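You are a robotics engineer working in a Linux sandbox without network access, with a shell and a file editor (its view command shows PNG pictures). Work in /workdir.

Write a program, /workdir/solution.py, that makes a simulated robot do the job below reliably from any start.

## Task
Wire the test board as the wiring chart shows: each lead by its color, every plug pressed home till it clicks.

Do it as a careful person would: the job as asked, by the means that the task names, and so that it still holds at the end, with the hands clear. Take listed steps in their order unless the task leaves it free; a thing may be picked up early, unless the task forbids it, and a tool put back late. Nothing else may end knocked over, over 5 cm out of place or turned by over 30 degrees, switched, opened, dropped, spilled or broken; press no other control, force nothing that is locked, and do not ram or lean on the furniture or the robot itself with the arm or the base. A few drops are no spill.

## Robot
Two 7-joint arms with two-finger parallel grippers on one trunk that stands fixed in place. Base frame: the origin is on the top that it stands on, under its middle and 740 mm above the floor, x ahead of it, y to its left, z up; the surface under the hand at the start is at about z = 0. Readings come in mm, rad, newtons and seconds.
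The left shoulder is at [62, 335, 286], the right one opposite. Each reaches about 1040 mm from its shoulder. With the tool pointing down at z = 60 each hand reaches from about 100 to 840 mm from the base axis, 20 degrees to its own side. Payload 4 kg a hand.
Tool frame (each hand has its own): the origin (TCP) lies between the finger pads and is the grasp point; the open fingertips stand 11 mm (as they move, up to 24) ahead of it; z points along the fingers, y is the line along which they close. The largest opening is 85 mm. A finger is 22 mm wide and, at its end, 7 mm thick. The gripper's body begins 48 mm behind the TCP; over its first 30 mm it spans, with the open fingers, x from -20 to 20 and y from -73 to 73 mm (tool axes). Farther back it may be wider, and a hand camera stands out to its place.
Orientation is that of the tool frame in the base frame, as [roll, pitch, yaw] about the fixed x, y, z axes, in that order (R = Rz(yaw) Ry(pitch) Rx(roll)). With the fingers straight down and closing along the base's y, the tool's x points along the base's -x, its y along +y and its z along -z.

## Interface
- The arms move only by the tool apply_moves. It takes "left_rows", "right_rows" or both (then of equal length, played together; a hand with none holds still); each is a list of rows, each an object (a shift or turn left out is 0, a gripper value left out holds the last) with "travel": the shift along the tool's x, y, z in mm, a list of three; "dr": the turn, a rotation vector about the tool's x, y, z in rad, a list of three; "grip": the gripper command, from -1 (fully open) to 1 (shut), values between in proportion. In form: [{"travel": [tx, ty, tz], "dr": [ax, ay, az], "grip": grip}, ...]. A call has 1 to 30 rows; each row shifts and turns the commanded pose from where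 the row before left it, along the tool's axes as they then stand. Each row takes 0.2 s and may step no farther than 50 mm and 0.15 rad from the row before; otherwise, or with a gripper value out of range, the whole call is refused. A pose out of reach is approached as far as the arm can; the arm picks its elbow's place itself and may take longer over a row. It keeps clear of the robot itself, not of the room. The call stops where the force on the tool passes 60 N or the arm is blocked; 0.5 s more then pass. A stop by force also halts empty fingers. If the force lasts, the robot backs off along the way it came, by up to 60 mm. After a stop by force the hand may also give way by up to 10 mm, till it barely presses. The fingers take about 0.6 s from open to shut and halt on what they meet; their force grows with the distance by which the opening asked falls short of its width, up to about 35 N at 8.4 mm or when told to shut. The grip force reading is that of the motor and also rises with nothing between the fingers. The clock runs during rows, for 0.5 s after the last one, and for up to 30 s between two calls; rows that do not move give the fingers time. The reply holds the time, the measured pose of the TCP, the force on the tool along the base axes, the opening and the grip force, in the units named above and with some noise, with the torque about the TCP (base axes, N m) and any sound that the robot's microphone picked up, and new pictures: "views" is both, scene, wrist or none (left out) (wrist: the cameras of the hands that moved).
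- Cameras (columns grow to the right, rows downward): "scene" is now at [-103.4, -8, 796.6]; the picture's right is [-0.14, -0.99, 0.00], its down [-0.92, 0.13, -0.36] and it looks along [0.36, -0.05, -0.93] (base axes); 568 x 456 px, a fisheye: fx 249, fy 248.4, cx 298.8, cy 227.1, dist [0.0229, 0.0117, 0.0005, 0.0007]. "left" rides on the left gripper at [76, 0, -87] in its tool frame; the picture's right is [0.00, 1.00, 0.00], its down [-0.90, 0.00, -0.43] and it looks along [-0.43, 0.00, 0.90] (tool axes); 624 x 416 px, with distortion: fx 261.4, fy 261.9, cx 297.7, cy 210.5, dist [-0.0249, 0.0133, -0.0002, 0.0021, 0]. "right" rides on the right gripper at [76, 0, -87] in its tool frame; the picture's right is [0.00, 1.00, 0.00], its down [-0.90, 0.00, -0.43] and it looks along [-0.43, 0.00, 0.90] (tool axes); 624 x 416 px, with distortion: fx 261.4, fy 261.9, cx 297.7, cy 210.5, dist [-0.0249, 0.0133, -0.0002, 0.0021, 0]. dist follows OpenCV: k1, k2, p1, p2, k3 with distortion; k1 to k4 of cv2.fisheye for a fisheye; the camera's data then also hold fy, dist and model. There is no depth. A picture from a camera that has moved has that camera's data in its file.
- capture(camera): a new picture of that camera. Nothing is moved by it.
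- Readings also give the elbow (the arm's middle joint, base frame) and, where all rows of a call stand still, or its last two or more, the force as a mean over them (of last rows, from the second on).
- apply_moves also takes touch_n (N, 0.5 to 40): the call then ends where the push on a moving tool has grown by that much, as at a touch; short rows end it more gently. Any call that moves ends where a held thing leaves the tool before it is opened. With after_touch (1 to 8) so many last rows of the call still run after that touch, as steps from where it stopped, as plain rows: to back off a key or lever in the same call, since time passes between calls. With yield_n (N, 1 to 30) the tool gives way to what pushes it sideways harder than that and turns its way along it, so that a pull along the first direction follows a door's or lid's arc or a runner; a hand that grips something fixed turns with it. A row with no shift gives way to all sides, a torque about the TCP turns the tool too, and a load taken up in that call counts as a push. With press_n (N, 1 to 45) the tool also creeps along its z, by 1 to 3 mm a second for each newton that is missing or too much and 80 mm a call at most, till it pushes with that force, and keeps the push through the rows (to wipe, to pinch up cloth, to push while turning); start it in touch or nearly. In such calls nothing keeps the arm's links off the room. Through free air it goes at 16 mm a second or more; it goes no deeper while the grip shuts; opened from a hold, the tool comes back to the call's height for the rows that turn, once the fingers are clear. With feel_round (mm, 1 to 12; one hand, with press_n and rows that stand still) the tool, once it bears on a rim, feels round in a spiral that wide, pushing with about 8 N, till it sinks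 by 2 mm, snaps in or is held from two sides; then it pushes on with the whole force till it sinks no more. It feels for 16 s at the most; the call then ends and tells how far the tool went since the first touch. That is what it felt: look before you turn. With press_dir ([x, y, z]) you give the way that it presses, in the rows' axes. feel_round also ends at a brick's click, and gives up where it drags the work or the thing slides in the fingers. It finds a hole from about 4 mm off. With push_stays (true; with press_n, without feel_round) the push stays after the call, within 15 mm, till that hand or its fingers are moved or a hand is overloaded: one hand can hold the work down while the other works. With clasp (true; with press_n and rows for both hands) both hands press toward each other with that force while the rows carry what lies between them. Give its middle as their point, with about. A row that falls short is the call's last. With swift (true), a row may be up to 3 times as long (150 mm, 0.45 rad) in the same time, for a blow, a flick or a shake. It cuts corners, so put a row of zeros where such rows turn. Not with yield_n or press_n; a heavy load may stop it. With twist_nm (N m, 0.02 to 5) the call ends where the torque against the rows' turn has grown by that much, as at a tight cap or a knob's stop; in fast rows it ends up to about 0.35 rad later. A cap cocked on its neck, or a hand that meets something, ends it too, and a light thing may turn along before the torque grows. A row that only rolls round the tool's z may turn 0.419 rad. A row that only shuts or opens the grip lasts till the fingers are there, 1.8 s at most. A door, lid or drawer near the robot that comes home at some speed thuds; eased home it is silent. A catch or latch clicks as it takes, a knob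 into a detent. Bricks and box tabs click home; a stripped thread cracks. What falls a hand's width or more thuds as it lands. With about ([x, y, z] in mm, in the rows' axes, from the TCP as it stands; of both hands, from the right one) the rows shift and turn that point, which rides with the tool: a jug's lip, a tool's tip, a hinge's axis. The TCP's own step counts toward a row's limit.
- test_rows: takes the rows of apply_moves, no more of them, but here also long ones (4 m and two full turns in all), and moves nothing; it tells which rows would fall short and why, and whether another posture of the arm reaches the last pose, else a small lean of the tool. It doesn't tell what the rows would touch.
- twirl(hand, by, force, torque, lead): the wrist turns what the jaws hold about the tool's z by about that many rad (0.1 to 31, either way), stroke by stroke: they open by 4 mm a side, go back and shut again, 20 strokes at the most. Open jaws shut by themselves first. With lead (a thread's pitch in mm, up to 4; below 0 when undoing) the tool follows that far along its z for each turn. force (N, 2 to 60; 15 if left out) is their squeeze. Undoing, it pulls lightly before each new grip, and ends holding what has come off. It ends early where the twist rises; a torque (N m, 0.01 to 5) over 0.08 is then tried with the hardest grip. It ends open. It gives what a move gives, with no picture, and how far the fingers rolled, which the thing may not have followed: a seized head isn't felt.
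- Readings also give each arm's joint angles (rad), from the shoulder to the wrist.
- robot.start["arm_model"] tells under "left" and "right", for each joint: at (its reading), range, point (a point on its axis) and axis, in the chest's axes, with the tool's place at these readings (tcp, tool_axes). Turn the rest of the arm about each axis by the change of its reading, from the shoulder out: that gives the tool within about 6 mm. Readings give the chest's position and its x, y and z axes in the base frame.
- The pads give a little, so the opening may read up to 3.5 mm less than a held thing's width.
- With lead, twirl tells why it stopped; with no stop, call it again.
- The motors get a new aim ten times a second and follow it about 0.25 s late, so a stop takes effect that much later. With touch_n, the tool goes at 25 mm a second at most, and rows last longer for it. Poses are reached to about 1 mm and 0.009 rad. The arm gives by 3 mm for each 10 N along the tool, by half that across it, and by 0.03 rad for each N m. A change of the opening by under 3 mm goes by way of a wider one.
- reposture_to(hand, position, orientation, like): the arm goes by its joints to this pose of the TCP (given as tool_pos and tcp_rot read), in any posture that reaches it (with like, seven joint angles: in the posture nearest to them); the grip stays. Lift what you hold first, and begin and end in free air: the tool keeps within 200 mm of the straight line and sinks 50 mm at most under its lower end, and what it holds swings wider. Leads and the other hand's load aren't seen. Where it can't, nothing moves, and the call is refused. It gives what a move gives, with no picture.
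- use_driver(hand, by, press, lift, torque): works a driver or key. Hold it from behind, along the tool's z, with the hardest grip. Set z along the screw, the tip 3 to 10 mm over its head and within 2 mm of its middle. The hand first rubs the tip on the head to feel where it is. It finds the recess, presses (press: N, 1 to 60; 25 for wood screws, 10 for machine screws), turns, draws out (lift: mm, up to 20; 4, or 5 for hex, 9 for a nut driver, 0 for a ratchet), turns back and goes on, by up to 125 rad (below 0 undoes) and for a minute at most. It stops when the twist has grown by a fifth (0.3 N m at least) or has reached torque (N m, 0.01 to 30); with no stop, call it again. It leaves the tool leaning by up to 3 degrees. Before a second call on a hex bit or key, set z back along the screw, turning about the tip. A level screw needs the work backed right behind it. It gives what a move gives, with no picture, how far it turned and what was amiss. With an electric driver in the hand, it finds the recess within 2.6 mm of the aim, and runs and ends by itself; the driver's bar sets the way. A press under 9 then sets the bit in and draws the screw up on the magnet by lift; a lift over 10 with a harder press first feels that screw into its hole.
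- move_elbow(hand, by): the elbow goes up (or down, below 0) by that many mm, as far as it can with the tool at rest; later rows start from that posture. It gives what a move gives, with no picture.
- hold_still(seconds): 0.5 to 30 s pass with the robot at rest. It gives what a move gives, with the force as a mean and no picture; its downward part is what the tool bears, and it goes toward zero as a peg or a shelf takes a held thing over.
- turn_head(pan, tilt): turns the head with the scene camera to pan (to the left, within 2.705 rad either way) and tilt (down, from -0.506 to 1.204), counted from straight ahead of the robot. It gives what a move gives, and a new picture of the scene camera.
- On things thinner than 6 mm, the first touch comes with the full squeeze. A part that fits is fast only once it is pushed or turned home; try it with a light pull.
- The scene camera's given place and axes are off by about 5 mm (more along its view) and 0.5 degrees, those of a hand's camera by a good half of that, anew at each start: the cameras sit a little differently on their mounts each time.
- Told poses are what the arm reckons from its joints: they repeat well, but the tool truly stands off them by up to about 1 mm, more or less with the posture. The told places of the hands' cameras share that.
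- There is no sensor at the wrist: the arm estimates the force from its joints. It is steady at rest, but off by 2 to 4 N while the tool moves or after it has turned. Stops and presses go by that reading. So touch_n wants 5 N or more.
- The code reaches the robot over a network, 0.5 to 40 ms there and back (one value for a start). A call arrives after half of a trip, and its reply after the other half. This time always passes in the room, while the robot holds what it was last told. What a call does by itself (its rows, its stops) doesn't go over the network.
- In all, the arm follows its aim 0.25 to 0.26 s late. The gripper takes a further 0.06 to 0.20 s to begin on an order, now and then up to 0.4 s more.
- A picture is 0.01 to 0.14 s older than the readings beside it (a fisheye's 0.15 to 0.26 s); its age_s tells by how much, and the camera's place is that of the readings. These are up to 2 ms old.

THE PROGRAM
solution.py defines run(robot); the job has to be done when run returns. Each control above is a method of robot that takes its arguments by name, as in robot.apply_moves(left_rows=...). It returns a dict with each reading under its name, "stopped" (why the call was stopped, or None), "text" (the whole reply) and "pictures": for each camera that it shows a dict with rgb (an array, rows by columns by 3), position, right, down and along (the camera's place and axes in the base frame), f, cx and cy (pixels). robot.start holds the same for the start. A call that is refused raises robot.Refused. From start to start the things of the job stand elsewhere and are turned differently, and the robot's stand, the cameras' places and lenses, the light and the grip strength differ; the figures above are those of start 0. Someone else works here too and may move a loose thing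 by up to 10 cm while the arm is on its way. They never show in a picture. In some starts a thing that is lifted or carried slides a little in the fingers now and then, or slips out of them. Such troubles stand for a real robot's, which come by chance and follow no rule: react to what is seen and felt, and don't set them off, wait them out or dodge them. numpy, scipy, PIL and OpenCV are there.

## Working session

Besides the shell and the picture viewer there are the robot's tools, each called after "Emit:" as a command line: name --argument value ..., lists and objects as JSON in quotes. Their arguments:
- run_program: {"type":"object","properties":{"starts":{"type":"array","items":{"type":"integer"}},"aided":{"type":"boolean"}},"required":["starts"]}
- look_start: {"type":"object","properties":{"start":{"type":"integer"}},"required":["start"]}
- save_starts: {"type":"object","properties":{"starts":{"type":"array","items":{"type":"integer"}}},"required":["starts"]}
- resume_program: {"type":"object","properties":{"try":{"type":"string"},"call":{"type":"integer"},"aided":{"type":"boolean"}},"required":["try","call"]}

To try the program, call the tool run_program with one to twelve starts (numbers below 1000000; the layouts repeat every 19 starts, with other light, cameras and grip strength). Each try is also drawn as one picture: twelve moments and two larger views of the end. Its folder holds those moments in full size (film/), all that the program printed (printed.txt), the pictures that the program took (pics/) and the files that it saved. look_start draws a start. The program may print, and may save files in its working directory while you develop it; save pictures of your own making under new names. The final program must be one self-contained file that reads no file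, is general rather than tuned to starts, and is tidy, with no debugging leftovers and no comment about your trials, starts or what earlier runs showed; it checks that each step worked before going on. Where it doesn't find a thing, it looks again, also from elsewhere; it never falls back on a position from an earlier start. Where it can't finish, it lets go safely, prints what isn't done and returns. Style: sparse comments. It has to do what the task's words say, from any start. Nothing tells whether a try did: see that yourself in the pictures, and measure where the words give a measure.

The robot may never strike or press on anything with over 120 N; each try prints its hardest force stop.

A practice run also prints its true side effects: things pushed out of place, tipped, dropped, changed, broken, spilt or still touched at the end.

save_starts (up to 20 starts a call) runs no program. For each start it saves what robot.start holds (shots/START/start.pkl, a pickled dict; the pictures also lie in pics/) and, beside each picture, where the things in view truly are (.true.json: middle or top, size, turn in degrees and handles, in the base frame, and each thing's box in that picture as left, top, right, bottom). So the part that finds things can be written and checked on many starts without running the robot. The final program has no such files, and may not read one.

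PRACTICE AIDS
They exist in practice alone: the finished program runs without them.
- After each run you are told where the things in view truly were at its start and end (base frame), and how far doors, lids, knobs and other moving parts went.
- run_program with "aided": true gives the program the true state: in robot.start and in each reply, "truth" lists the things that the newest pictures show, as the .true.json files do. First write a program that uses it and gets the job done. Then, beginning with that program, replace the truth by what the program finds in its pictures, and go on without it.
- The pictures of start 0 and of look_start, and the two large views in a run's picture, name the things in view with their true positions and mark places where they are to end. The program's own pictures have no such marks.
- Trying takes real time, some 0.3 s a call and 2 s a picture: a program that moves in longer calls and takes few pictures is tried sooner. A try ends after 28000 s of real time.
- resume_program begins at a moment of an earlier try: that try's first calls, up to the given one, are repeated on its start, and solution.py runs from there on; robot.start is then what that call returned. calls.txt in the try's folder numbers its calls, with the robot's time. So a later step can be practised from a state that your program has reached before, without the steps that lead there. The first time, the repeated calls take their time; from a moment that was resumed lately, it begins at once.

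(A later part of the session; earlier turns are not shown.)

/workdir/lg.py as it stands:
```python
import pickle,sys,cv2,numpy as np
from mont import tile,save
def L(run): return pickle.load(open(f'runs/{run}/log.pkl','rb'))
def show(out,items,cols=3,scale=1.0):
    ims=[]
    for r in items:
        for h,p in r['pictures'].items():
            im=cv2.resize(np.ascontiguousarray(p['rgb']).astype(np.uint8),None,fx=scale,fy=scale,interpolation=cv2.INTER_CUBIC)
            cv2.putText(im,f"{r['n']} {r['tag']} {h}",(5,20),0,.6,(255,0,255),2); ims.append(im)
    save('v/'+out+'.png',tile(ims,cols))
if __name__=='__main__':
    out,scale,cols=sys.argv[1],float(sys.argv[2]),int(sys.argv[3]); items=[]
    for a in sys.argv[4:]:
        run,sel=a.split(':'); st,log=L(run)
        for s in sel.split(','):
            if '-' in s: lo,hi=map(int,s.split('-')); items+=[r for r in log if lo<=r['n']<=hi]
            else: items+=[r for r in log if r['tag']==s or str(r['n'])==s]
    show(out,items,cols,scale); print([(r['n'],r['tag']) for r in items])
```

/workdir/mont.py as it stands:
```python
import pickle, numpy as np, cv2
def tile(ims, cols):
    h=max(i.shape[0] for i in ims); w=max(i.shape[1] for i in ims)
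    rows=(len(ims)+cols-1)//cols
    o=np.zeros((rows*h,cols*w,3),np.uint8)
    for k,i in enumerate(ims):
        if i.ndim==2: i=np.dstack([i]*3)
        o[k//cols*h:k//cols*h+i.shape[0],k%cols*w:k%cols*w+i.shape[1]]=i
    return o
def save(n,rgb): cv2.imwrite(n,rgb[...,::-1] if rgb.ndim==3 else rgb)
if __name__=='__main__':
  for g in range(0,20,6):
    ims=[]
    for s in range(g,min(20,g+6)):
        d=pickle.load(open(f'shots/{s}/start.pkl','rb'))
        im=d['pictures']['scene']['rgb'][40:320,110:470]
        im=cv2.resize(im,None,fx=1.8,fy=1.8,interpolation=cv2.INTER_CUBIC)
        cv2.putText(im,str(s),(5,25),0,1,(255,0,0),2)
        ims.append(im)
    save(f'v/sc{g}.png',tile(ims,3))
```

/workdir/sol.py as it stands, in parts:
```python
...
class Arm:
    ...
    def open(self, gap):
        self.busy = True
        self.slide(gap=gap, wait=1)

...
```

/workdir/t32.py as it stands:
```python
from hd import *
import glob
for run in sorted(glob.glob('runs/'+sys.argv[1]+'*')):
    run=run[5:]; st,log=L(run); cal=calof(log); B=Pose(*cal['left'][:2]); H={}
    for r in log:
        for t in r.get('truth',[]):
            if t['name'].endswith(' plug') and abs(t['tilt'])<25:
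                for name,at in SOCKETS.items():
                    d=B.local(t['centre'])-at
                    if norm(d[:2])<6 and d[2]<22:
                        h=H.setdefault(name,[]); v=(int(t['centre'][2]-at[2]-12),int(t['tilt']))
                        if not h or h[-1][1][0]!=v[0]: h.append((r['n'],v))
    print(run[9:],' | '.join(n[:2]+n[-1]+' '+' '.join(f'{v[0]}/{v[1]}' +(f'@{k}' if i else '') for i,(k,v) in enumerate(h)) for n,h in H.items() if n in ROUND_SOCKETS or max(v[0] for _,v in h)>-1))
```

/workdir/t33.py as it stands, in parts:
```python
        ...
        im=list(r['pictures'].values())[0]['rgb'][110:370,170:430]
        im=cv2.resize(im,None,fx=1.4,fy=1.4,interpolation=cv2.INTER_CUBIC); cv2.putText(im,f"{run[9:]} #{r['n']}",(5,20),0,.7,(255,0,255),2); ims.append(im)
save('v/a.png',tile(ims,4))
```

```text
-----------------------------------------------------------------------------------------------------------------------------------------------------------------------------------------------------------------------------------------------------------------------------------------------------------------------------------------------------------------------------------------------------------------------------------------------------------------------------------------------------------------------------------------------------------------------------------------------------------------------------------------------------------------------------------------------------------------------------------------------------------------------------------------------------------------------------------------------------------------------------------------------------------------------------------------------------------------------------------------------------------------------------------------------------------------------------------------------------------------------------------------------------------------------------------------------------------------------------------------------------------------------------------------------------------------------------------------------------------------------------------------------------------------------------------------------------------------------------------------------------------------------------------------------------------------------------------------------------------------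------------------------------------------------------------------------------------------------------------------------------------------------------------------------------------------------------------------------------------------------------------------------------------------------------------------------------------------------------------------------------------------------------------------------------------------------------------------------------------------------------------------------------------------------------------------------------------------------------------------------------------------------------------------------------------------------------------------------------------------------------------------------------------------------------------------------------------------------------------------------------------------------------------------------------------------------------------
[10, set(), 10, 0, 0]

start 311: the program ran to its end; ended at 1231 s after 635 calls; force stops 0; side effects: none; picture: runs/044_start311/film.png
truly, at the start (base frame, mm): red lead middle [268.0, -340.0, 3.0]; red plug middle [167.0, -286.0, 7.0], turned -105.0 degrees; red plug middle [155.0, -327.0, 7.0], turned -107.0 degrees; yellow lead middle [234.0, 198.0, 3.0]; yellow plug middle [142.0, 229.0, 7.0], turned -126.0 degrees; yellow plug middle [117.0, 195.0, 7.0], turned -126.0 degrees; green lead middle [366.0, -311.0, 3.0]; green plug middle [268.0, -248.0, 7.0], turned -114.0 degrees; green plug middle [255.0, -288.0, 7.0], turned -112.0 degrees; blue lead middle [391.0, 325.0, 3.0]; blue plug middle [285.0, 370.0, 7.0], turned -103.0 degrees; blue plug middle [276.0, 329.0, 7.0], turned -103.0 degrees; white lead middle [410.0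, -393.0, 3.0]; white plug middle [296.0, -411.0, 7.0], turned -70.0 degrees; white plug middle [310.0, -451.0, 7.0], turned -70.0 degrees; wiring chart middle [615.0, -119.0, 133.0], turned -93.0 degrees
truly, at the end (base frame, mm): red lead middle [427.0, -84.0, 70.0]; red plug middle [324.0, -84.0, 54.0], turned -150.0 degrees; red plug middle [432.0, -58.0, 56.0], turned -91.0 degrees; yellow lead middle [373.0, 59.0, 84.0]; yellow plug middle [315.0, 117.0, 56.0], turned -90.0 degrees; yellow plug middle [302.0, 12.0, 58.0], turned 90.0 degrees; green lead middle [289.0, -86.0, 77.0]; green plug middle [302.0, -22.0, 53.0], turned 90.0 degrees; green plug middle [315.0, -183.0, 56.0], turned -90.0 degrees; blue lead middle [440.0, 48.0, 79.0]; blue plug middle [355.0, 40.0, 53.0], turned -90.0 degrees; blue plug middle [420.0, 117.0, 56.0], turned -90.0 degrees; white lead middle [333.0, -126.0, 104.0]; white plug middle [420.0, -170.0, 49.0], turned -90.0 degrees; white plug middle [355.0, -53.0, 53.0], turned 91.0 degrees; green gear middle [240.0, 550.0, 6.0], turned 46.0 degrees
----------------------------------------------------------------------------------------------------------------------------------------------------------------------------------------------------------------------------------------------------------------------------------------------------------------------------------------------------------------------------------------------------------------------------------------------------------------------------------------------------------------------------------------------------------------------------------------------------------------------------------------------------------------------------------------------------------------------------------------------------------------------------------------------------------------------------------------------------------------------------------------------------------------------------------------------------------------------------------------------------------------------------------------------------------------------------------------------------------------------------------------------------------------------------------------------------------------------------------------------------------------------------------------------------------------------------------------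-------------------------------------------------------------------------------------------------------------------------------------------------------------------------------------------------------------------------------------------------------------------------------------------------------------------------------------------------------------------------------------------------------------------------------------------------------------------------------------------------------------------------------------------------------------------------------------------------------------------------------------------------------------------------------------------------------------------------------------------------------------------------------------------------------------------------------------------------------------------------------------------------------------------------------------------------------------------------------------------------------------------------------------------------------------------------------------------------------------------------------------------------------------------------------------------------------------------------------------
[10, set(), 10, 0, 0]

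start 406: the program ran to its end; ended at 1331 s after 667 calls; force stops 0; side effects: none; picture: runs/044_start406/film.png
truly, at the start (base frame, mm): red lead middle [268.0, -340.0, 3.0]; yellow lead middle [234.0, 198.0, 3.0]; yellow plug middle [142.0, 229.0, 7.0], turned -126.0 degrees; yellow plug middle [117.0, 195.0, 7.0], turned -126.0 degrees; green lead middle [366.0, -311.0, 3.0]; green plug middle [268.0, -248.0, 7.0], turned -114.0 degrees; green plug middle [255.0, -288.0, 7.0], turned -112.0 degrees; blue lead middle [391.0, 325.0, 3.0]; blue plug middle [285.0, 370.0, 7.0], turned -103.0 degrees; blue plug middle [276.0, 329.0, 7.0], turned -103.0 degrees; white lead middle [410.0, -393.0, 3.0]; white plug middle [296.0, -411.0, 7.0], turned -70.0 degrees; white plug middle [310.0, -451.0, 7.0], turned -70.0 degrees; wiring chart middle [615.0, -119.0, 133.0], turned -93.0 degrees
truly, at the end (base frame, mm): red lead middle [401.0, -123.0, 79.0]; red plug middle [324.0, -84.0, 54.0], turned -150.0 degrees; red plug middle [432.0, -58.0, 57.0], turned -90.0 degrees; yellow lead middle [269.0, 107.0, 90.0]; yellow plug middle [315.0, 117.0, 56.0], turned -90.0 degrees; yellow plug middle [302.0, 10.0, 53.0], turned -90.0 degrees; green lead middle [297.0, -116.0, 126.0]; green plug middle [316.0, -182.0, 57.0], turned 90.0 degrees; green plug middle [302.0, -22.0, 53.0], turned 91.0 degrees; blue lead middle [408.0, 41.0, 74.0]; blue plug middle [355.0, 41.0, 53.0], turned 90.0 degrees; blue plug middle [420.0, 117.0, 56.0], turned 90.0 degrees; white lead middle [356.0, -156.0, 81.0]; white plug middle [355.0, -53.0, 53.0], turned 90.0 degrees; white plug middle [420.0, -170.0, 49.0], turned -91.0 degrees; green gear middle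 [240.0, 550.0, 6.0], turned 46.0 degrees
------------------------------------------------------------------------------------------------------------------------------------------------------------------------------------------------------------------------------------------------------------------------------------------------------------------------------------------------------------------------------------------------------------------------------------------------------------------------------------------------------------------------------------------------------------------------------------------------------------------------------------------------------------------------------------------------------------------------------------------------------------------------------------------------------------------------------------------------------------------------------------------------------------------------------------------------------------------------------------------------------------------------------------------------------------------------------------------------------------------------------------------------------------------------------------------------------------------------------------------------------------------------------------------------------------------------------------------------------------------------------------------------------------------------------------------------------------------------------------------------------------------------------------------------------------------------------------------------------------------------------------------------------------------------------------------------------------------------------------------------------------------------------------------------------------------------------------------------------------------------------------------------------------------------------------------------------------------------------------------------------------------------------------------------------------------------------------------------------------------------------------------------------------------------------------------------------------------------------------------------------------------------------------------------------------------------------------------------------------------------------------------------------------------------------------------------------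-----------------------------------------------------------------------------------------------------------------------
[10, set(), 10, 0, 0]

start 409: the program ran to its end; ended at 1176 s after 605 calls; force stops 0; side effects: none; picture: runs/044_start409/film.png
truly, at the start (base frame, mm): red lead middle [449.0, -256.0, 3.0]; red plug middle [336.0, -253.0, 7.0], turned -81.0 degrees; red plug middle [342.0, -294.0, 7.0], turned -81.0 degrees; yellow lead middle [263.0, 305.0, 3.0]; yellow plug middle [163.0, 339.0, 7.0], turned -116.0 degrees; yellow plug middle [145.0, 301.0, 7.0], turned -116.0 degrees; green lead middle [463.0, -141.0, 3.0]; green plug middle [345.0, -145.0, 7.0], turned -60.0 degrees; green plug middle [366.0, -182.0, 7.0], turned -60.0 degrees; blue lead middle [427.0, 482.0, 3.0]; blue plug middle [315.0, 459.0, 7.0], turned -68.0 degrees; blue plug middle [331.0, 420.0, 7.0], turned -68.0 degrees; white lead middle [248.0, -256.0, 3.0]; white plug middle [137.0, -217.0, 7.0], turned -89.0 degrees; white plug middle [138.0, -259.0, 7.0], turned -89.0 degrees; wiring chart middle [587.0, 157.0, 133.0], turned -94.0 degrees
truly, at the end (base frame, mm): red lead middle [394.0, -32.0, 73.0]; red plug middle [323.0, 16.0, 55.0], turned -150.0 degrees; red plug middle [432.0, 42.0, 56.0], turned -90.0 degrees; yellow lead middle [294.0, 137.0, 69.0]; yellow plug middle [302.0, 110.0, 53.0], turned -90.0 degrees; green lead middle [282.0, -7.0, 67.0]; blue lead middle [419.0, 160.0, 147.0]; blue plug middle [355.0, 140.0, 53.0], turned -90.0 degrees; blue plug middle [420.0, 217.0, 56.0], turned -90.0 degrees; white lead middle [340.0, -46.0, 72.0]; white plug middle [420.0, -70.0, 49.0], turned 90.0 degrees; white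 plug middle [355.0, 47.0, 53.0], turned -90.0 degrees; green gear middle [240.0, 650.0, 6.0], turned 46.0 degrees; red gear middle [240.0, 555.0, 6.0], turned 97.0 degrees; brass pinion middle [320.0, 660.0, 12.0], turned 29.0 degrees; black pinion middle [320.0, 600.0, 6.0], turned 80.0 degrees
--------------------------------------------------------------------------------------------------------------------------------------------------------------------------------------------------------------------------------------------------------------------------------------------------------------------------------------------------------------------------------------------------------------------------------------------------------------------------------------------------------------------------------------------------------------------------------------------------------------------------------------------------------------------------------------------------------------------------------------------------------------------------------------------------------------------------------------------------------------------------------------------------------------------------------------------------------------------------------------------------------------------------------------------------------------------------------------------------------------------------------------------------------------------------------------------------------------------------------------------------------------------------------------------------------------------------------------------------------------------------------------------------------------------------------------------------------------------------------------------------------------------------------------------------------------------------------------------------------------------------------------------------------------------------------------------------------------------------------------------------------------------------------------------------------------------------------------------------------------------------------------------------------------------------------------------------------------------------------------------------------------------------------------------------------------------------------------------------------------------------------------------------------------------------------------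---------------------------------------------------------------------------------------------------------------------------------------------------------------------------------------------------------------------------------------------------------------------------------------------------------------------------------------------------------------------------------------
[10, set(), 10, 0, 0]

start 91: the program ran to its end; ended at 1175 s after 613 calls; force stops 1, the hardest at 60 N; side effects: none; picture: runs/044_start91/film.png
truly, at the start (base frame, mm): red lead middle [457.0, -229.0, 3.0]; red plug middle [345.0, -215.0, 7.0], turned -87.0 degrees; red plug middle [347.0, -257.0, 7.0], turned -87.0 degrees; yellow lead middle [498.0, 380.0, 3.0]; yellow plug middle [391.0, 340.0, 7.0], turned -58.0 degrees; yellow plug middle [412.0, 304.0, 7.0], turned -59.0 degrees; green lead middle [237.0, -111.0, 3.0]; green plug middle [206.0, -18.0, 7.0], turned -82.0 degrees; green plug middle [212.0, -60.0, 7.0], turned -82.0 degrees; blue lead middle [299.0, 336.0, 3.0]; blue plug middle [201.0, 396.0, 7.0], turned -111.0 degrees; blue plug middle [186.0, 357.0, 7.0], turned -111.0 degrees; white lead middle [314.0, -350.0, 3.0]; white plug middle [200.0, -334.0, 7.0], turned -87.0 degrees; white plug middle [202.0, -376.0, 7.0], turned -87.0 degrees; wiring chart middle [608.0, 73.0, 133.0], turned -86.0 degrees
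truly, at the end (base frame, mm): red lead middle [397.0, -29.0, 80.0]; red plug middle [324.0, 16.0, 54.0], turned -150.0 degrees; red plug middle [432.0, 42.0, 56.0], turned -90.0 degrees; yellow lead middle [352.0, 127.0, 74.0]; yellow plug middle [302.0, 110.0, 53.0], turned -90.0 degrees; yellow plug middle [315.0, 217.0, 56.0], turned -90.0 degrees; green lead middle [281.0, 38.0, 49.0]; green plug middle [302.0, 78.0, 53.0], turned 89.0 degrees; green plug middle [315.0, -83.0, 56.0], turned 90.0 degrees; blue lead middle [436.0, 146.0, 68.0]; blue plug middle [355.0, 140.0, 53.0], turned -90.0 degrees; blue plug middle [420.0, 217.0, 56.0], turned -90.0 degrees; white lead middle [333.0, -19.0, 71.0]; white plug middle [420.0, -70.0, 49.0], turned 90.0 degrees; white plug middle [355.0, 47.0, 53.0], turned 91.0 degrees; green gear middle [240.0, 650.0, 6.0], turned 46.0 degrees
-----------------------------------------------------------------------------------------------------------------------------------------------------------------------------------------------------------------------------------------------------------------------------------------------------------------------------------------------------------------------------------------------------------------------------------------------------------------------------------------------------------------------------------------------------------------------------------------------------------------------------------------------------------------------------------------------------------------------------------------------------------------------------------------------------------------------------------------------------------------------------------------------------------------------------------------------------------------------------------------------------------------------------------------------------------------------------------------------------------------------------------------------------------------------------------------------------------------------------------------------------------------------------------------------------------------------------------------------------------------------------------------------------------------------------------------------------------------------------------------------------------------------------------------------------------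------------------------------------------------------------------------------------------------------------------------------------------------------------------------------------------------------------------------------------------------------------------------------------------------------------------------------------------------------------------------------------------------------------------------------------------------------------------------------------------------------------------------------------------------------------------------------------------------------------------------------------------------------------------------------------------------------------------------------------------------------------------------------------------------------------------------------------------------------------------------------------------------------------------------------------------------------------------------------------------------------------------
[10, set(), 10, 0, 0]

start 309: the program ran to its end; ended at 1121 s after 573 calls; force stops 0; side effects: none; picture: runs/044_start309/film.png
truly, at the start (base frame, mm): red lead middle [465.0, -241.0, 3.0]; red plug middle [349.0, -245.0, 7.0], turned -70.0 degrees; red plug middle [364.0, -284.0, 7.0], turned -70.0 degrees; yellow lead middle [335.0, 278.0, 14.0]; yellow plug middle [242.0, 307.0, 7.0], turned -122.0 degrees; yellow plug middle [220.0, 272.0, 7.0], turned -122.0 degrees; green lead middle [228.0, -101.0, 3.0]; green plug middle [159.0, -32.0, 7.0], turned -71.0 degrees; green plug middle [172.0, -71.0, 7.0], turned -71.0 degrees; blue lead middle [342.0, 430.0, 3.0]; blue plug middle [229.0, 449.0, 7.0], turned -89.0 degrees; blue plug middle [230.0, 407.0, 7.0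], turned -89.0 degrees; white lead middle [287.0, -264.0, 3.0]; white plug middle [197.0, -188.0, 7.0], turned -106.0 degrees; white plug middle [185.0, -228.0, 7.0], turned -106.0 degrees; wiring chart middle [580.0, 8.0, 133.0], turned -86.0 degrees
truly, at the end (base frame, mm): red lead middle [401.0, -28.0, 90.0]; red plug middle [324.0, 16.0, 54.0], turned -150.0 degrees; red plug middle [432.0, 42.0, 56.0], turned 179.0 degrees; yellow lead middle [364.0, 165.0, 89.0]; yellow plug middle [302.0, 110.0, 53.0], turned -90.0 degrees; yellow plug middle [315.0, 217.0, 56.0], turned -89.0 degrees; green lead middle [344.0, 21.0, 110.0]; green plug middle [302.0, 78.0, 53.0], turned 89.0 degrees; green plug middle [315.0, -83.0, 56.0], turned 90.0 degrees; blue lead middle [331.0, 190.0, 67.0]; blue plug middle [355.0, 140.0, 53.0], turned 89.0 degrees; blue plug middle [420.0, 217.0, 56.0], turned 90.0 degrees; white lead middle [422.0, 21.0, 117.0]; white plug middle [355.0, 47.0, 53.0], turned 89.0 degrees; white plug middle [420.0, -70.0, 49.0], turned 90.0 degrees; green gear middle [240.0, 650.0, 6.0], turned 46.0 degrees
-----------------------------------------------------------------------------------------------------------------------------------------------------------------------------------------------------------------------------------------------------------------------------------------------------------------------------------------------------------------------------------------------------------------------------------------------------------------------------------------------------------------------------------------------------------------------------------------------------------------------------------------------------------------------------------------------------------------------------------------------------------------------------------------------------------------------------------------------------------------------------------------------------------------------------------------------------------------------------------------------------------------------------------------------------------------------------------------------------------------------------------------------------------------------------------------------------------------------------------------------------------------------------------------------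------------------------------------------------------------------------------------------------------------------------------------------------------------------------------------------------------------------------------------------------------------------------------------------------------------------------------------------------------------------------------------------------------------------------------------------------------------------------------------------------------------------------------------------------------------------------------------------------------------------------------------------------------------------------------------------------------------------------------------------------------------------------------------------------------------------------------------------------------------------------------------------------------------------------------------------------------------------------------------------------------------------------------------------------------------------------------------------------------------------------------------------------------------------------------------------------------------------------------------------------------------------------------
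[10, set(), 10, 0, 0]

start 410: the program ran to its end; ended at 1428 s after 753 calls; force stops 0; side effects: none; picture: runs/044_start410/film.png
truly, at the start (base frame, mm): red lead middle [352.0, -317.0, 3.0]; red plug middle [245.0, -282.0, 7.0], turned -98.0 degrees; red plug middle [239.0, -324.0, 7.0], turned -98.0 degrees; yellow lead middle [498.0, 326.0, 3.0]; yellow plug middle [385.0, 308.0, 7.0], turned -70.0 degrees; yellow plug middle [399.0, 268.0, 7.0], turned -70.0 degrees; green lead middle [303.0, -195.0, 3.0]; green plug middle [187.0, -203.0, 7.0], turned -50.0 degrees; green plug middle [214.0, -235.0, 7.0], turned -50.0 degrees; blue lead middle [490.0, 387.0, 3.0]; blue plug middle [375.0, 391.0, 7.0], turned -82.0 degrees; blue plug middle [381.0, 350.0, 7.0], turned -82.0 degrees; white lead middle [258.0, -401.0, 3.0]; wiring chart middle [608.0, -27.0, 133.0], turned -89.0 degrees
truly, at the end (base frame, mm): red lead middle [418.0, -62.0, 72.0]; red plug middle [324.0, -34.0, 54.0], turned -151.0 degrees; red plug middle [432.0, -8.0, 56.0], turned 179.0 degrees; yellow lead middle [328.0, 114.0, 86.0]; yellow plug middle [302.0, 60.0, 53.0], turned -90.0 degrees; green lead middle [269.0, -32.0, 103.0]; blue lead middle [439.0, 133.0, 98.0]; blue plug middle [355.0, 90.0, 53.0], turned -90.0 degrees; blue plug middle [420.0, 167.0, 56.0], turned -90.0 degrees; white lead middle [340.0, -94.0, 76.0]; white plug middle [420.0, -120.0, 49.0], turned 90.0 degrees; white plug middle [355.0, -3.0, 53.0], turned -90.0 degrees; green gear middle [240.0, 600.0, 6.0], turned 46.0 degrees; brass pinion middle [320.0, 610.0, 12.0], turned 29.0 degrees; red gear middle [240.0, 505.0, 6.0], turned 97.0 degrees; black pinion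 middle [320.0, 550.0, 6.0], turned 80.0 degrees
-----------------------------------------------------------------------------------------------------------------------------------------------------------------------------------------------------------------------------------------------------------------------------------------------------------------------------------------------------------------------------------------------------------------------------------------------------------------------------------------------------------------------------------------------------------------------------------------------------------------------------------------------------------------------------------------------------------------------------------------------------------------------------------------------------------------------------------------------------------------------------------------------------------------------------------------------------------------------------------------------------------------------------------------------------------------------------------------------------------------------------------------------------------------------------------------------------------------------------------------------------------------------------------------------------------------------------------------------------------------------------------------------------------------------------------------------------------------------------------------------------------------------------------------------------------------------------------------------------------------------------------------------------------------------------------------------------------------------------------------------------------------------------------------------------------------------------------------------------------------------------------------------------------------------------------------------------------------------------------------------------------------------------------------------------------------------------------------------------------------------------------------------------------------------------------------------------------------------------------------------------------------------------------------------------------------------------------------------------------------------------------------------------------------------------------------------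------------------------------------------------------------------------------------------------------------------------------
[10, set(), 12, 2, 0]

start 27: the program ran to its end; ended at 1267 s after 669 calls; force stops 0; side effects: none; picture: runs/044_start27/film.png
truly, at the start (base frame, mm): red lead middle [449.0, -268.0, 3.0]; red plug middle [336.0, -256.0, 7.0], turned -86.0 degrees; red plug middle [339.0, -298.0, 7.0], turned -86.0 degrees; yellow lead middle [234.0, 291.0, 3.0]; yellow plug middle [134.0, 256.0, 7.0], turned -77.0 degrees; yellow plug middle [143.0, 215.0, 7.0], turned -77.0 degrees; green lead middle [306.0, -234.0, 3.0]; green plug middle [222.0, -155.0, 7.0], turned -123.0 degrees; green plug middle [199.0, -190.0, 7.0], turned -123.0 degrees; blue lead middle [256.0, 462.0, 3.0]; white lead middle [315.0, -308.0, 3.0]; white plug middle [219.0, -258.0, 7.0], turned -65.0 degrees; white plug middle [237.0, -296.0, 7.0], turned -65.0 degrees; wiring chart middle [614.0, 118.0, 133.0], turned -90.0 degrees
truly, at the end (base frame, mm): red lead middle [430.0, 11.0, 67.0]; red plug middle [324.0, 16.0, 54.0], turned -149.0 degrees; red plug middle [432.0, 43.0, 57.0], turned 180.0 degrees; yellow lead middle [370.0, 156.0, 80.0]; yellow plug middle [302.0, 110.0, 53.0], turned -89.0 degrees; yellow plug middle [315.0, 217.0, 56.0], turned -90.0 degrees; green lead middle [247.0, -16.0, 113.0]; green plug middle [315.0, -83.0, 56.0], turned 90.0 degrees; green plug middle [302.0, 78.0, 53.0], turned 90.0 degrees; blue lead middle [330.0, 191.0, 68.0]; blue plug middle [355.0, 140.0, 53.0], turned 89.0 degrees; blue plug middle [420.0, 217.0, 56.0], turned 90.0 degrees; white lead middle [405.0, 38.0, 93.0];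 white plug middle [420.0, -70.0, 49.0], turned 91.0 degrees; white plug middle [355.0, 47.0, 53.0], turned 91.0 degrees; green gear middle [240.0, 650.0, 6.0], turned 46.0 degrees
-----------------------------------------------------------------------------------------------------------------------------------------------------------------------------------------------------------------------------------------------------------------------------------------------------------------------------------------------------------------------------------------------------------------------------------------------------------------------------------------------------------------------------------------------------------------------------------------------------------------------------------------------------------------------------------------------------------------------------------------------------------------------------------------------------------------------------------------------------------------------------------------------------------------------------------------------------------------------------------------------------------------------------------------------------------------------------------------------------------------------------------------------------------------------------------------------------------------------------------------------------------------------------------------------------------------------------------------------------------------------------------------------------------------------------------------------------------------------------------------------------------------------------------------------------------------------------------------------------------------------------------------------------------------------------------------------------------------------------------------------------------------------------------------------------------------------------------------------------------------------------------------------------------------------------------------------------------------------------------------------------------------------------------------------------------------------------------------------------------------------------------------------------------------------------------------------------------------------------------------------------------------------------------------------------------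------------------------------------------------------------------------------------------------------------------------------------------------------------------------------------------------------------------------------------------------------------------
[10, set(), 10, 0, 0]

start 42: the program ran to its end; ended at 1140 s after 576 calls; force stops 0; side effects: none; picture: runs/044_start42/film.png
truly, at the start (base frame, mm): red lead middle [274.0, -160.0, 3.0]; red plug middle [157.0, -156.0, 7.0], turned -67.0 degrees; red plug middle [174.0, -194.0, 7.0], turned -67.0 degrees; yellow lead middle [414.0, 317.0, 3.0]; yellow plug middle [301.0, 338.0, 7.0], turned -90.0 degrees; yellow plug middle [301.0, 297.0, 7.0], turned -90.0 degrees; green lead middle [240.0, -137.0, 5.0]; green plug middle [148.0, -68.0, 7.0], turned -113.0 degrees; green plug middle [131.0, -106.0, 7.0], turned -113.0 degrees; blue lead middle [253.0, 349.0, 3.0]; white lead middle [270.0, -377.0, 3.0]; white plug middle [162.0, -337.0, 7.0], turned -100.0 degrees; wiring chart middle [609.0, 88.0, 133.0], turned -86.0 degrees; lift motor middle [325.0, 530.0, 17.0], turned -86.0 degrees
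truly, at the end (base frame, mm): red lead middle [395.0, -27.0, 110.0]; yellow lead middle [345.0, 189.0, 110.0]; yellow plug middle [302.0, 109.0, 53.0], turned -90.0 degrees; yellow plug middle [315.0, 217.0, 56.0], turned -90.0 degrees; green lead middle [313.0, 17.0, 82.0]; blue lead middle [335.0, 206.0, 70.0]; blue plug middle [355.0, 140.0, 53.0], turned -90.0 degrees; blue plug middle [420.0, 217.0, 56.0], turned 90.0 degrees; white lead middle [337.0, -43.0, 72.0]; white plug middle [355.0, 47.0, 53.0], turned -90.0 degrees; green gear middle [240.0, 650.0, 6.0], turned 46.0 degrees; red gear middle [240.0, 555.0, 6.0], turned 97.0 degrees; brass pinion middle [320.0, 660.0, 12.0], turned 29.0 degrees; black pinion middle [320.0, 600.0, 6.0], turned 80.0 degrees; lift motor middle [325.0, 530.0, 17.0], turned -86.0 degrees; cover plate middle [410.0, 597.0, 20.0], turned -90.0 degrees
--------------------------------------------------------------------------------------------------------------------------------------------------------------------------------------------------------------------------------------------------------------------------------------------------------------------------------------------------------------------------------------------------------------------------------------------------------------------------------------------------------------------------------------------------------------------------------------------------------------------------------------------------------------------------------------------------------------------------------------------------------------------------------------------------------------------------------------------------------------------------------------------------------------------------------------------------------------------------------------------------------------------------------------------------------------------------------------------------------------------------------------------------------------------------------------------------------------------------------------------------------------------------------------------------------------------------------------------------------------------------------------------------------------------------------------------------------------------------------------------------------------------------------------------------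---------------------------------------------------------------------------------------------------------------------------------------------------------------------------------------------------------------------------------------------------------------------------------------------------------------------------------------------------------------------------------------------------------------------------------------------------------------------------------------------------------------------------------------------------------------------------------------------------------------------------------------------------------------------------------------------------------------------------------------------------------------------------------------------------------------------------------------------------------------------------------------------------------------------------------------------------------------------------------------------------------------------------
[10, set(), 10, 0, 0]

start 312: the program ran to its end; ended at 1192 s after 631 calls; force stops 0; side effects: none; picture: runs/044_start312/film.png
truly, at the start (base frame, mm): red lead middle [449.0, -268.0, 3.0]; red plug middle [336.0, -256.0, 7.0], turned -86.0 degrees; red plug middle [339.0, -298.0, 7.0], turned -86.0 degrees; yellow lead middle [234.0, 291.0, 3.0]; yellow plug middle [134.0, 256.0, 7.0], turned -77.0 degrees; yellow plug middle [143.0, 215.0, 7.0], turned -77.0 degrees; green lead middle [306.0, -234.0, 3.0]; green plug middle [222.0, -155.0, 7.0], turned -123.0 degrees; green plug middle [199.0, -190.0, 7.0], turned -123.0 degrees; blue lead middle [256.0, 462.0, 3.0]; blue plug middle [161.0, 398.0, 7.0], turned -66.0 degrees; white lead middle [315.0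, -308.0, 3.0]; white plug middle [219.0, -258.0, 7.0], turned -65.0 degrees; white plug middle [237.0, -296.0, 7.0], turned -65.0 degrees; wiring chart middle [614.0, 118.0, 133.0], turned -90.0 degrees; lift motor middle [325.0, 530.0, 17.0], turned -86.0 degrees
truly, at the end (base frame, mm): red lead middle [401.0, 15.0, 73.0]; red plug middle [324.0, 16.0, 54.0], turned -150.0 degrees; red plug middle [432.0, 42.0, 56.0], turned 180.0 degrees; yellow lead middle [368.0, 157.0, 93.0]; yellow plug middle [302.0, 109.0, 53.0], turned -90.0 degrees; green lead middle [257.0, -5.0, 90.0]; blue lead middle [347.0, 225.0, 80.0]; blue plug middle [355.0, 141.0, 53.0], turned -90.0 degrees; blue plug middle [420.0, 217.0, 56.0], turned 90.0 degrees; white lead middle [372.0, 12.0, 76.0]; white plug middle [420.0, -70.0, 49.0], turned 91.0 degrees; white plug middle [355.0, 47.0, 53.0], turned -90.0 degrees; green gear middle [240.0, 650.0, 6.0], turned 46.0 degrees; red gear middle [240.0, 555.0, 6.0], turned 97.0 degrees; brass pinion middle [320.0, 660.0, 12.0], turned 29.0 degrees; black pinion middle [320.0, 600.0, 6.0], turned 80.0 degrees
------------------------------------------------------------------------------------------------------------------------------------------------------------------------------------------------------------------------------------------------------------------------------------------------------------------------------------------------------------------------------------------------------------------------------------------------------------------------------------------------------------------------------------------------------------------------------------------------------------------------------------------------------------------------------------------------------------------------------------------------------------------------------------------------------------------------------------------------------------------------------------------------------------------------------------------------------------------------------------------------------------------------------------------------------------------------------------------------------------------------------------------------------------------------------------------------------------------------------------------------------------------------------------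-----------------------------------------------------------------------------------------------------------------------------------------------------------------------------------------------------------------------------------------------------------------------------------------------------------------------------------------------------------------------------------------------------------------------------------------------------------------------------------------------------------------------------------------------------------------------------------------------------------------------------------------------------------------------------------------------------------------------------------------------------------------------------------------------------------------------------------------------------------------------------------------------------------------------------------------------------------------------------------------------------------------------------------------------------------------------------------------------------------------------------------------------------------------------------------------------------------------------------------------------------------------------------------------
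[10, set(), 10, 0, 0]
```

```bash
cd /workdir; python3 t32.py 044; cat > t38.py <<'E'
import glob,re,sys
from collections import Counter
C=Counter()
for f in sorted(glob.glob(f'runs/{sys.argv[1]}_*/printed.txt')):
    P=[]
    for l in open(f):
        if ' light ' in l: w=l.split(); P.append([f'{w[1][:-1]} L{float(w[3]):.0f}{"F" if w[4]=="True" else ""} y{w[5]}:'])
        if '  push' in l:
            a,b=[[float(x) for x in s.split()] for s in re.findall(r'\[([-\d. ]+)\]',l)[:2]]
            P[-1].append(f'{a[2]:.1f}/{b[2]:.0f}'+'*'*('snap' in l)+'f'*('sank' in l))
        if 'SEATED' in l:
            k=[i for i,p in enumerate(P[-1]) if '*' in p][0]
            C[len(P),k,'red' in l]+=1
            if len(P)>1 or k>3 or ('311' in f and 'PORT 2' in l): print(f.split('/')[1][9:],l.split("'")[1],' | '.join(' '.join(p) for p in P))
            P=[]
print(sorted(C.items()))
E
python3 t38.py 044; grep -h '^!!' runs/044_start91/printed.txt | cut -c1-200;  grep -h '^!!' runs/044_start410/printed.txt | cut -c1-200
```

```text
27 POR 0/0 | BAY 1/2
309 POR 0/1 | BAY 0/2
311 POR 0/1 | BAY 0/0 | PO2 -1/1 4/1@603
312 POR 0/1 | BAY 0/1
406 POR 0/0 | BAY 1/3 | RIR 0/4
409 POR 1/2 | BAY 0/1
410 POR 0/0 | BAY 0/1
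42 POR 0/0 | BAY 1/2
69 POR 0/1 | BAY 0/0
77 POR 1/3 | BAY 0/1 | PO5 0/0
91 POR 0/1 | BAY 0/0
94 POR 0/2 | BAY 0/2
27 PORT 5 #224 L12 y90: 3.2/-1 2.9/7 2.8/9 1.3/11 | #236 L15 y-90: 4.3/-0 3.7/11 -0.2/8* -0.5/19
27 PORT 8 #319 L16 y0: -2.2/-2 -9.2/12 | #329 L12 y-180: -2.7/1 -11.5/5 | #351 L12F y0: -3.3/0 -9.3/15 | #370 L15F y0: -3.5/0 -11.5/17 | #450 L14 y0: 11.6/-2 1.5/0*f 1.1/21
27 LEFT MOTOR #497 L11 y180: 3.6/-2 3.1/5 2.7/10 2.7/10 | #508 L16 y0: 2.8/-2 -1.5/10* -1.6/20
27 RIGHT MOTOR #596 L14 y-180: 4.9/-1 3.9/8 2.3/9 -0.4/14* -0.5/19
27 PORT 3 #642 L13 y-180: 5.1/-1 4.7/9 4.4/10 0.8/11* 0.4/20
309 PORT 5 #223 L11 y90: 5.9/0 5.8/8 5.2/10 4.6/9 | #235 L16 y-90: 4.9/-3 0.7/11* 0.4/19
309 BUMP SWITCH #280 L13 y180: 4.0/-1 3.1/8 2.8/10 -1.0/10* -1.1/20
309 LEFT MOTOR #371 L12 y-180: 12.6/2 1.6/-5f | #380 L13 y0: 11.0/0 -0.3/-1*f -0.3/20
309 PORT 3 #534 L13 y180: 7.3/-2 4.8/9 4.3/11 1.6/10 | #546 L16 y0: 11.8/-2 0.1/1*f 0.1/19
311 POWER #85 L14 y-60: 3.6/-1 2.5/9 1.4/9 -1.5/14* -1.6/20
311 INTAKE MOTOR #175 L11 y180: 6.0/-2 5.8/6 5.8/8 5.7/10 | #186 L16 y0: 6.1/-4 1.9/10* 1.5/20
311 PORT 8 #316 L11 y-90: 4.2/0 3.7/8 3.5/8 2.8/10 | #328 L14 y90: 3.2/-4 -1.6/9* -1.8/20
311 LEFT MOTOR #374 L11 y180: 3.6/-2 3.1/6 3.1/9 2.9/11 | #385 L16 y0: 3.9/-1 0.3/9* -1.2/19
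311 PORT 2 #428 L12 y180: 6.0/-4 5.3/8 5.2/10 3.6/10 | #440 L16 y0: 13.0/1 1.5/1*f 1.0/19
311 RIGHT MOTOR #488 L12 y180: 2.7/-2 2.1/8 1.6/9 1.3/9 | #500 L16 y0: 2.4/-1 -0.8/9 -2.4/16* -3.1/18
311 PORT 3 #568 L11 y-90: 13.2/1 5.2/-0f | #578 L12 y90: 5.0/-2 4.7/6 4.4/11 2.3/8 | #599 L15 y-90: 11.1/1 10.9/5 | #610 L12F y90: 12.5/1 -0.2/2*f -0.4/18
312 BATTERY #152 L13 y-90: 4.9/-1 4.0/9 2.8/9 -0.3/12* -0.3/20
312 INTAKE MOTOR #200 L12 y180: 4.0/-1 3.6/8 3.6/10 -0.5/10* -0.7/19
312 PORT 8 #378 L12 y180: 14.6/3 1.3/2f | #387 L15 y180: 3.8/-0 2.7/11 -0.8/8* -1.6/20
312 PORT 3 #595 L12 y0: 16.0/1 9.9/-1f | #605 L16 y180: 8.3/-3 6.3/11 2.7/12* 1.6/18
406 BATTERY #133 L14 y150: 3.3/-3 1.3/10 1.3/12 1.3/14 | #155 L13 y-90: 3.4/-2 2.6/8 2.4/10 -0.4/12* -0.4/19
406 PORT 5 #247 L11 y90: 3.1/-1 3.0/7 3.0/10 2.7/11 | #259 L13 y-90: 11.1/1 -1.0/0*f -1.5/20
406 BUMP SWITCH #329 L14 y-180: 3.9/-1 3.1/10 2.8/12 1.4/14 | #340 L14 y0: 4.5/-2 2.8/10 1.9/12 -1.1/10* -1.0/20
406 LEFT MOTOR #433 L11 y180: 4.3/0 4.2/6 3.4/8 3.2/11 | #445 L16 y0: 3.7/-3 -1.2/7* -1.5/20
406 RIGHT MOTOR #538 L13 y-180: 15.5/2 13.3/8 | #548 L14 y0: 14.8/2 12.6/8 | #567 L14 y-180: 6.1/0 4.9/10 3.4/11 2.5/14 | #579 L14F y-180: 10.0/0 -0.7/2*f -1.4/20
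406 PORT 3 #631 L11 y-90: 10.7/-0 4.0/9 | #641 L14 y90: 12.1/-0 0.0/1*f -0.1/19
409 POWER #85 L14 y-60: 1.7/-0 1.6/10 -1.3/8 -2.8/15* -2.9/21
409 PORT 8 #309 L13 y0: 3.6/-1 2.6/10 2.4/11 -0.8/10* -1.1/19
409 LEFT MOTOR #359 L11 y180: 3.5/-2 3.1/8 1.7/7 -0.9/10* -1.1/21
409 RIGHT MOTOR #456 L14 y0: 14.7/2 12.5/4 | #466 L16 y-180: 14.6/1 -1.2/1*f -1.3/19
409 PORT 3 #532 L13 y-180: 5.1/1 4.8/8 4.3/11 3.8/12 | #544 L11 y0: 4.4/1 4.4/8 4.0/9 3.3/10 | #567 L14 y-180: 6.6/0 6.0/10 5.6/12 4.9/13 | #580 L13F y0: 6.2/-2 0.9/14* 1.0/21
410 BATTERY #128 L13 y-90: 4.4/-1 3.9/9 3.5/10 -0.0/13* -0.3/19
410 PORT 5 #219 L13 y90: 5.0/0 4.6/10 3.2/8 0.2/12* -0.6/21
410 LEFT MOTOR #356 L13 y0: 3.8/-1 3.3/10 2.9/11 -0.1/8* -1.4/22
410 PORT 2 #399 L11 y0: 2.4/-2 1.3/8 1.3/8 -0.5/9 | #411 L16 y180: 4.2/-2 -0.2/9* -1.5/20
410 LEFT MOTOR #506 L12 y90: 5.1/-0 4.9/6 4.8/9 4.2/11 | #518 L13 y-90: 4.7/-2 2.5/9 0.1/9* -0.1/20
410 RIGHT MOTOR #630 L13 y180: 13.5/2 2.9/-5f | #639 L11 y0: 4.1/-1 3.8/6 3.8/9 3.1/11 | #660 L13 y180: 5.3/-1 4.7/10 4.4/11 3.5/12 | #673 L13F y0: 5.2/-2 -0.0/12* -0.2/20
410 PORT 3 #715 L13 y0: 6.1/-0 5.5/9 5.1/11 4.9/13 | #727 L16 y180: 5.8/-1 1.9/9 0.2/13* -0.2/19
42 LEFT MOTOR #300 L12 y1: 6.8/-2 6.0/8 6.1/8 4.6/10 | #312 L16 y-179: 7.7/-3 6.1/10 2.6/10* 1.9/22
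42 PORT 3 #445 L12 y-90: 4.5/-0 3.9/7 3.6/9 1.4/10 | #457 L13 y90: 4.1/-3 3.7/8 3.5/12 -0.7/9* -0.8/19
69 POWER #88 L12 y-60: 3.5/-1 3.2/8 3.1/10 0.2/8* -1.5/20
69 BUMP SWITCH #299 L12 y0: 4.1/-0 4.0/8 3.7/9 0.5/8* -0.9/19
69 LEFT MOTOR #391 L13 y-180: 2.9/-3 2.1/9 2.0/12 -0.6/10* -2.0/19
77 BATTERY #142 L12 y-90: 4.3/-2 3.9/8 3.8/10 0.7/9* -0.9/20
77 PORT 3 #600 L13 y0: 2.2/-0 1.2/11 -0.3/8 -2.4/14* -2.7/21
91 BATTERY #129 L14 y-90: 4.3/-0 3.2/9 3.0/11 -1.2/12* -1.2/18
91 INTAKE MOTOR #177 L12 y180: 7.0/-1 5.3/8 5.0/9 4.2/12 | #188 L14 y0: 11.1/0 -0.1/0*f -0.2/20
91 PORT 8 #321 L11 y-90: 3.5/-1 3.2/6 3.0/8 2.7/11 | #333 L14 y90: 3.1/-2 -1.1/10* -1.3/19
91 RIGHT MOTOR #483 L13 y180: 5.2/-2 3.9/8 3.5/12 -0.1/9* -0.2/19
91 PORT 3 #576 L13 y180: 4.3/-0 3.9/9 3.3/11 0.6/11 | #588 L16 y0: 10.6/-2 -1.3/-1*f -1.4/20
94 BATTERY #130 L13 y-90: 4.8/-1 4.5/9 4.3/11 0.4/12* 0.2/19
94 PORT 5 #221 L12 y90: 4.9/0 4.5/8 4.2/11 4.1/11 | #233 L15 y-90: 4.6/-4 0.1/9* -0.1/20
94 LEFT MOTOR #375 L14 y-180: 7.2/-2 5.1/9 4.2/10 2.2/11 | #386 L12 y0: 5.2/-1 4.2/8 4.0/8 3.5/10 | #407 L12 y-180: 5.2/-3 4.5/8 4.2/10 0.7/8* 0.3/19
[((1, 2, False), 34), ((1, 2, True), 7), ((1, 3, False), 20), ((1, 3, True), 8), ((1, 4, False), 12), ((1, 4, True), 8), ((2, 2, False), 17), ((2, 3, False), 7), ((2, 4, False), 2), ((2, 4, True), 1), ((3, 4, False), 1), ((4, 2, False), 4), ((5, 2, False), 1)]
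!! [792 #421] apply_moves None pop, pop []
```

```bash
cd /workdir && f(){ awk -v a=$2 -v b=$3 'match($0,/#[0-9]+/){n=substr($0,RSTART+1,RLENGTH-1)+0} n>=a&&n<=b' runs/044_start$1/printed.txt | tr -s ' ' | cut -c1-150; }; f 311 595 640 | grep -v '^---' | cut -c1-130 | grep -v "review [BLRI]"; echo; f 27 296 320 | grep -v hover; echo; f 410 416 424;  python3 - <<'E'
from hd import *
from mont import tile,save
st,log=L('044_start91'); print([ (r['n'],r['tag']) for r in log if 'stops so far' in r['text']][:1], [(r['n'],r['tag']) for r in log if 'stops so far' not in r['text']][-1:])
ims=[]
st,log=L('044_start311')
for r in [r for r in log if 594<r['n']<622]:
    im=list(r['pictures'].values())[0]['rgb'][60:380,110:490]
    im=cv2.resize(im,None,fx=1.25,fy=1.25,interpolation=cv2.INTER_CUBIC); cv2.putText(im,f"#{r['n']}",(5,20),0,.7,(255,0,255),2); ims.append(im)
    print(r['n'],[(t['centre'],t['tilt']) for t in r['truth'] if t['name']=='yellow plug'])
save('v/a.png',tile(ims[-6:],3))
E
```

```text
[1140 #596] held gap 14.1 [-11.3 0. 24.9] 5.0 tilt 2 true [-11.5 0. 27. ] 1 -91.0
[1143 #598] held gap 14.1 [-11.7 0. 24.9] 7.5 tilt 3 true [-11.7 0.2 26.7] 2 -91.0
[1143 #599] light 15.3 False -90
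[1145 #600] push [ 0.4 -0.5 11.1] [ 1.4 -0.3 1.1] None the force on the tool changed
[1162 #601] push [ 0.4 -0.6 10.9] [-1.6 -0.5 5.1] None 
[1166 #603] held gap 14.1 [-10.9 0. 24.9] 5.0 tilt 3 true [-12.2 0.6 28. ] 1 -90.0
[1176 #606] held gap 14.1 [-12.1 0. 24.9] 7.5 tilt 3 true [-12.6 0.4 27.7] 1 91.0
[1178 #608] held gap 14.1 [-12.9 0. 24.9] 7.5 tilt 0 true [-12.6 -0.3 27.5] 1 91.0
[1182 #610] light 12.3 True 90
[1183 #611] push [-0.3 0.1 12.5] [-0.4 -0.2 0.8] None the force on the tool changed
[1186 #612] push [-0.6 0.7 -0.2] [-0.5 1.1 2. ] snap it sank and bears again, or i
[1191 #615] push [-0.7 0.9 -0.4] [-2.3 -3.4 18.5] None 
[1200 #621] SEATED ('PORT 3', 'green')
[1211 #628] review POWER 0.74 1.5
[1211 #628] review PORT 2 0.69 7.6
[1211 #628] review PORT 3 0.86 0.7
[1211 #628] review PORT 5 0.81 -0.5
[1211 #628] review PORT 8 0.83 -1.5
All leads are wired as the chart shows.
[1230 #634] END 10 cpu 87 ['snap', 'snap', 'snap', 'snap', 'snap', 'snap', 'snap', 'snap', 'snap', 'snap']
[10, set(), 10, 0, 0]

[578 #298] inspect r white []
[581 #300] inspect r white ['0.74 [ 221.5 -208.4 10. ] h20 [-0.2 -0.1 1. ]']
[581 #300] plans ['PORT 8 r 7.0 (46, 1.3) 32 cr5.3/30', 'PORT 8 l 7.3 (46, 1.3) 32 cr5.3/30']
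[600 #308] narrowed [-0.2 -0.1 0.6]
[608 #313] held gap 16.0 [-8.3 0. 22. ] -17.5 tilt 17 true [-19.5 0.6 14.7] 109 113.0
[612 #316] held gap 16.0 [-9.1 0. 22. ] -20.0 tilt 3 true [-19.3 0.2 14.3] 92 95.0
[614 #318] held gap 16.0 [-8.3 0. 22. ] -17.5 tilt 3 true [-19.6 -0.3 14.3] 93 92.0
[615 #319] light 15.7 False 0
[618 #320] push [ 0.6 0. -2.2] [ 0.6 -1.6 -1.9] None 

[785 #416] push [ 0.7 0.8 -1.5] [-1.4 2.9 19.8] None 
!! [792 #421] apply_moves None pop, pop []
[794 #422] SEATED ('PORT 2', 'yellow')
[(519, 'inspect')] [(509, '')]
596 [([315.0, 117.0, 56.0], 0), ([302.0, 9.0, 53.0], 0)]
598 [([315.0, 117.0, 56.0], 0), ([302.0, 9.0, 53.0], 0)]
603 [([315.0, 117.0, 56.0], 0), ([302.0, 9.0, 58.0], 1)]
606 [([315.0, 117.0, 56.0], 0), ([302.0, 9.0, 58.0], 1)]
608 [([315.0, 117.0, 56.0], 0), ([302.0, 13.0, 58.0], 11)]
```

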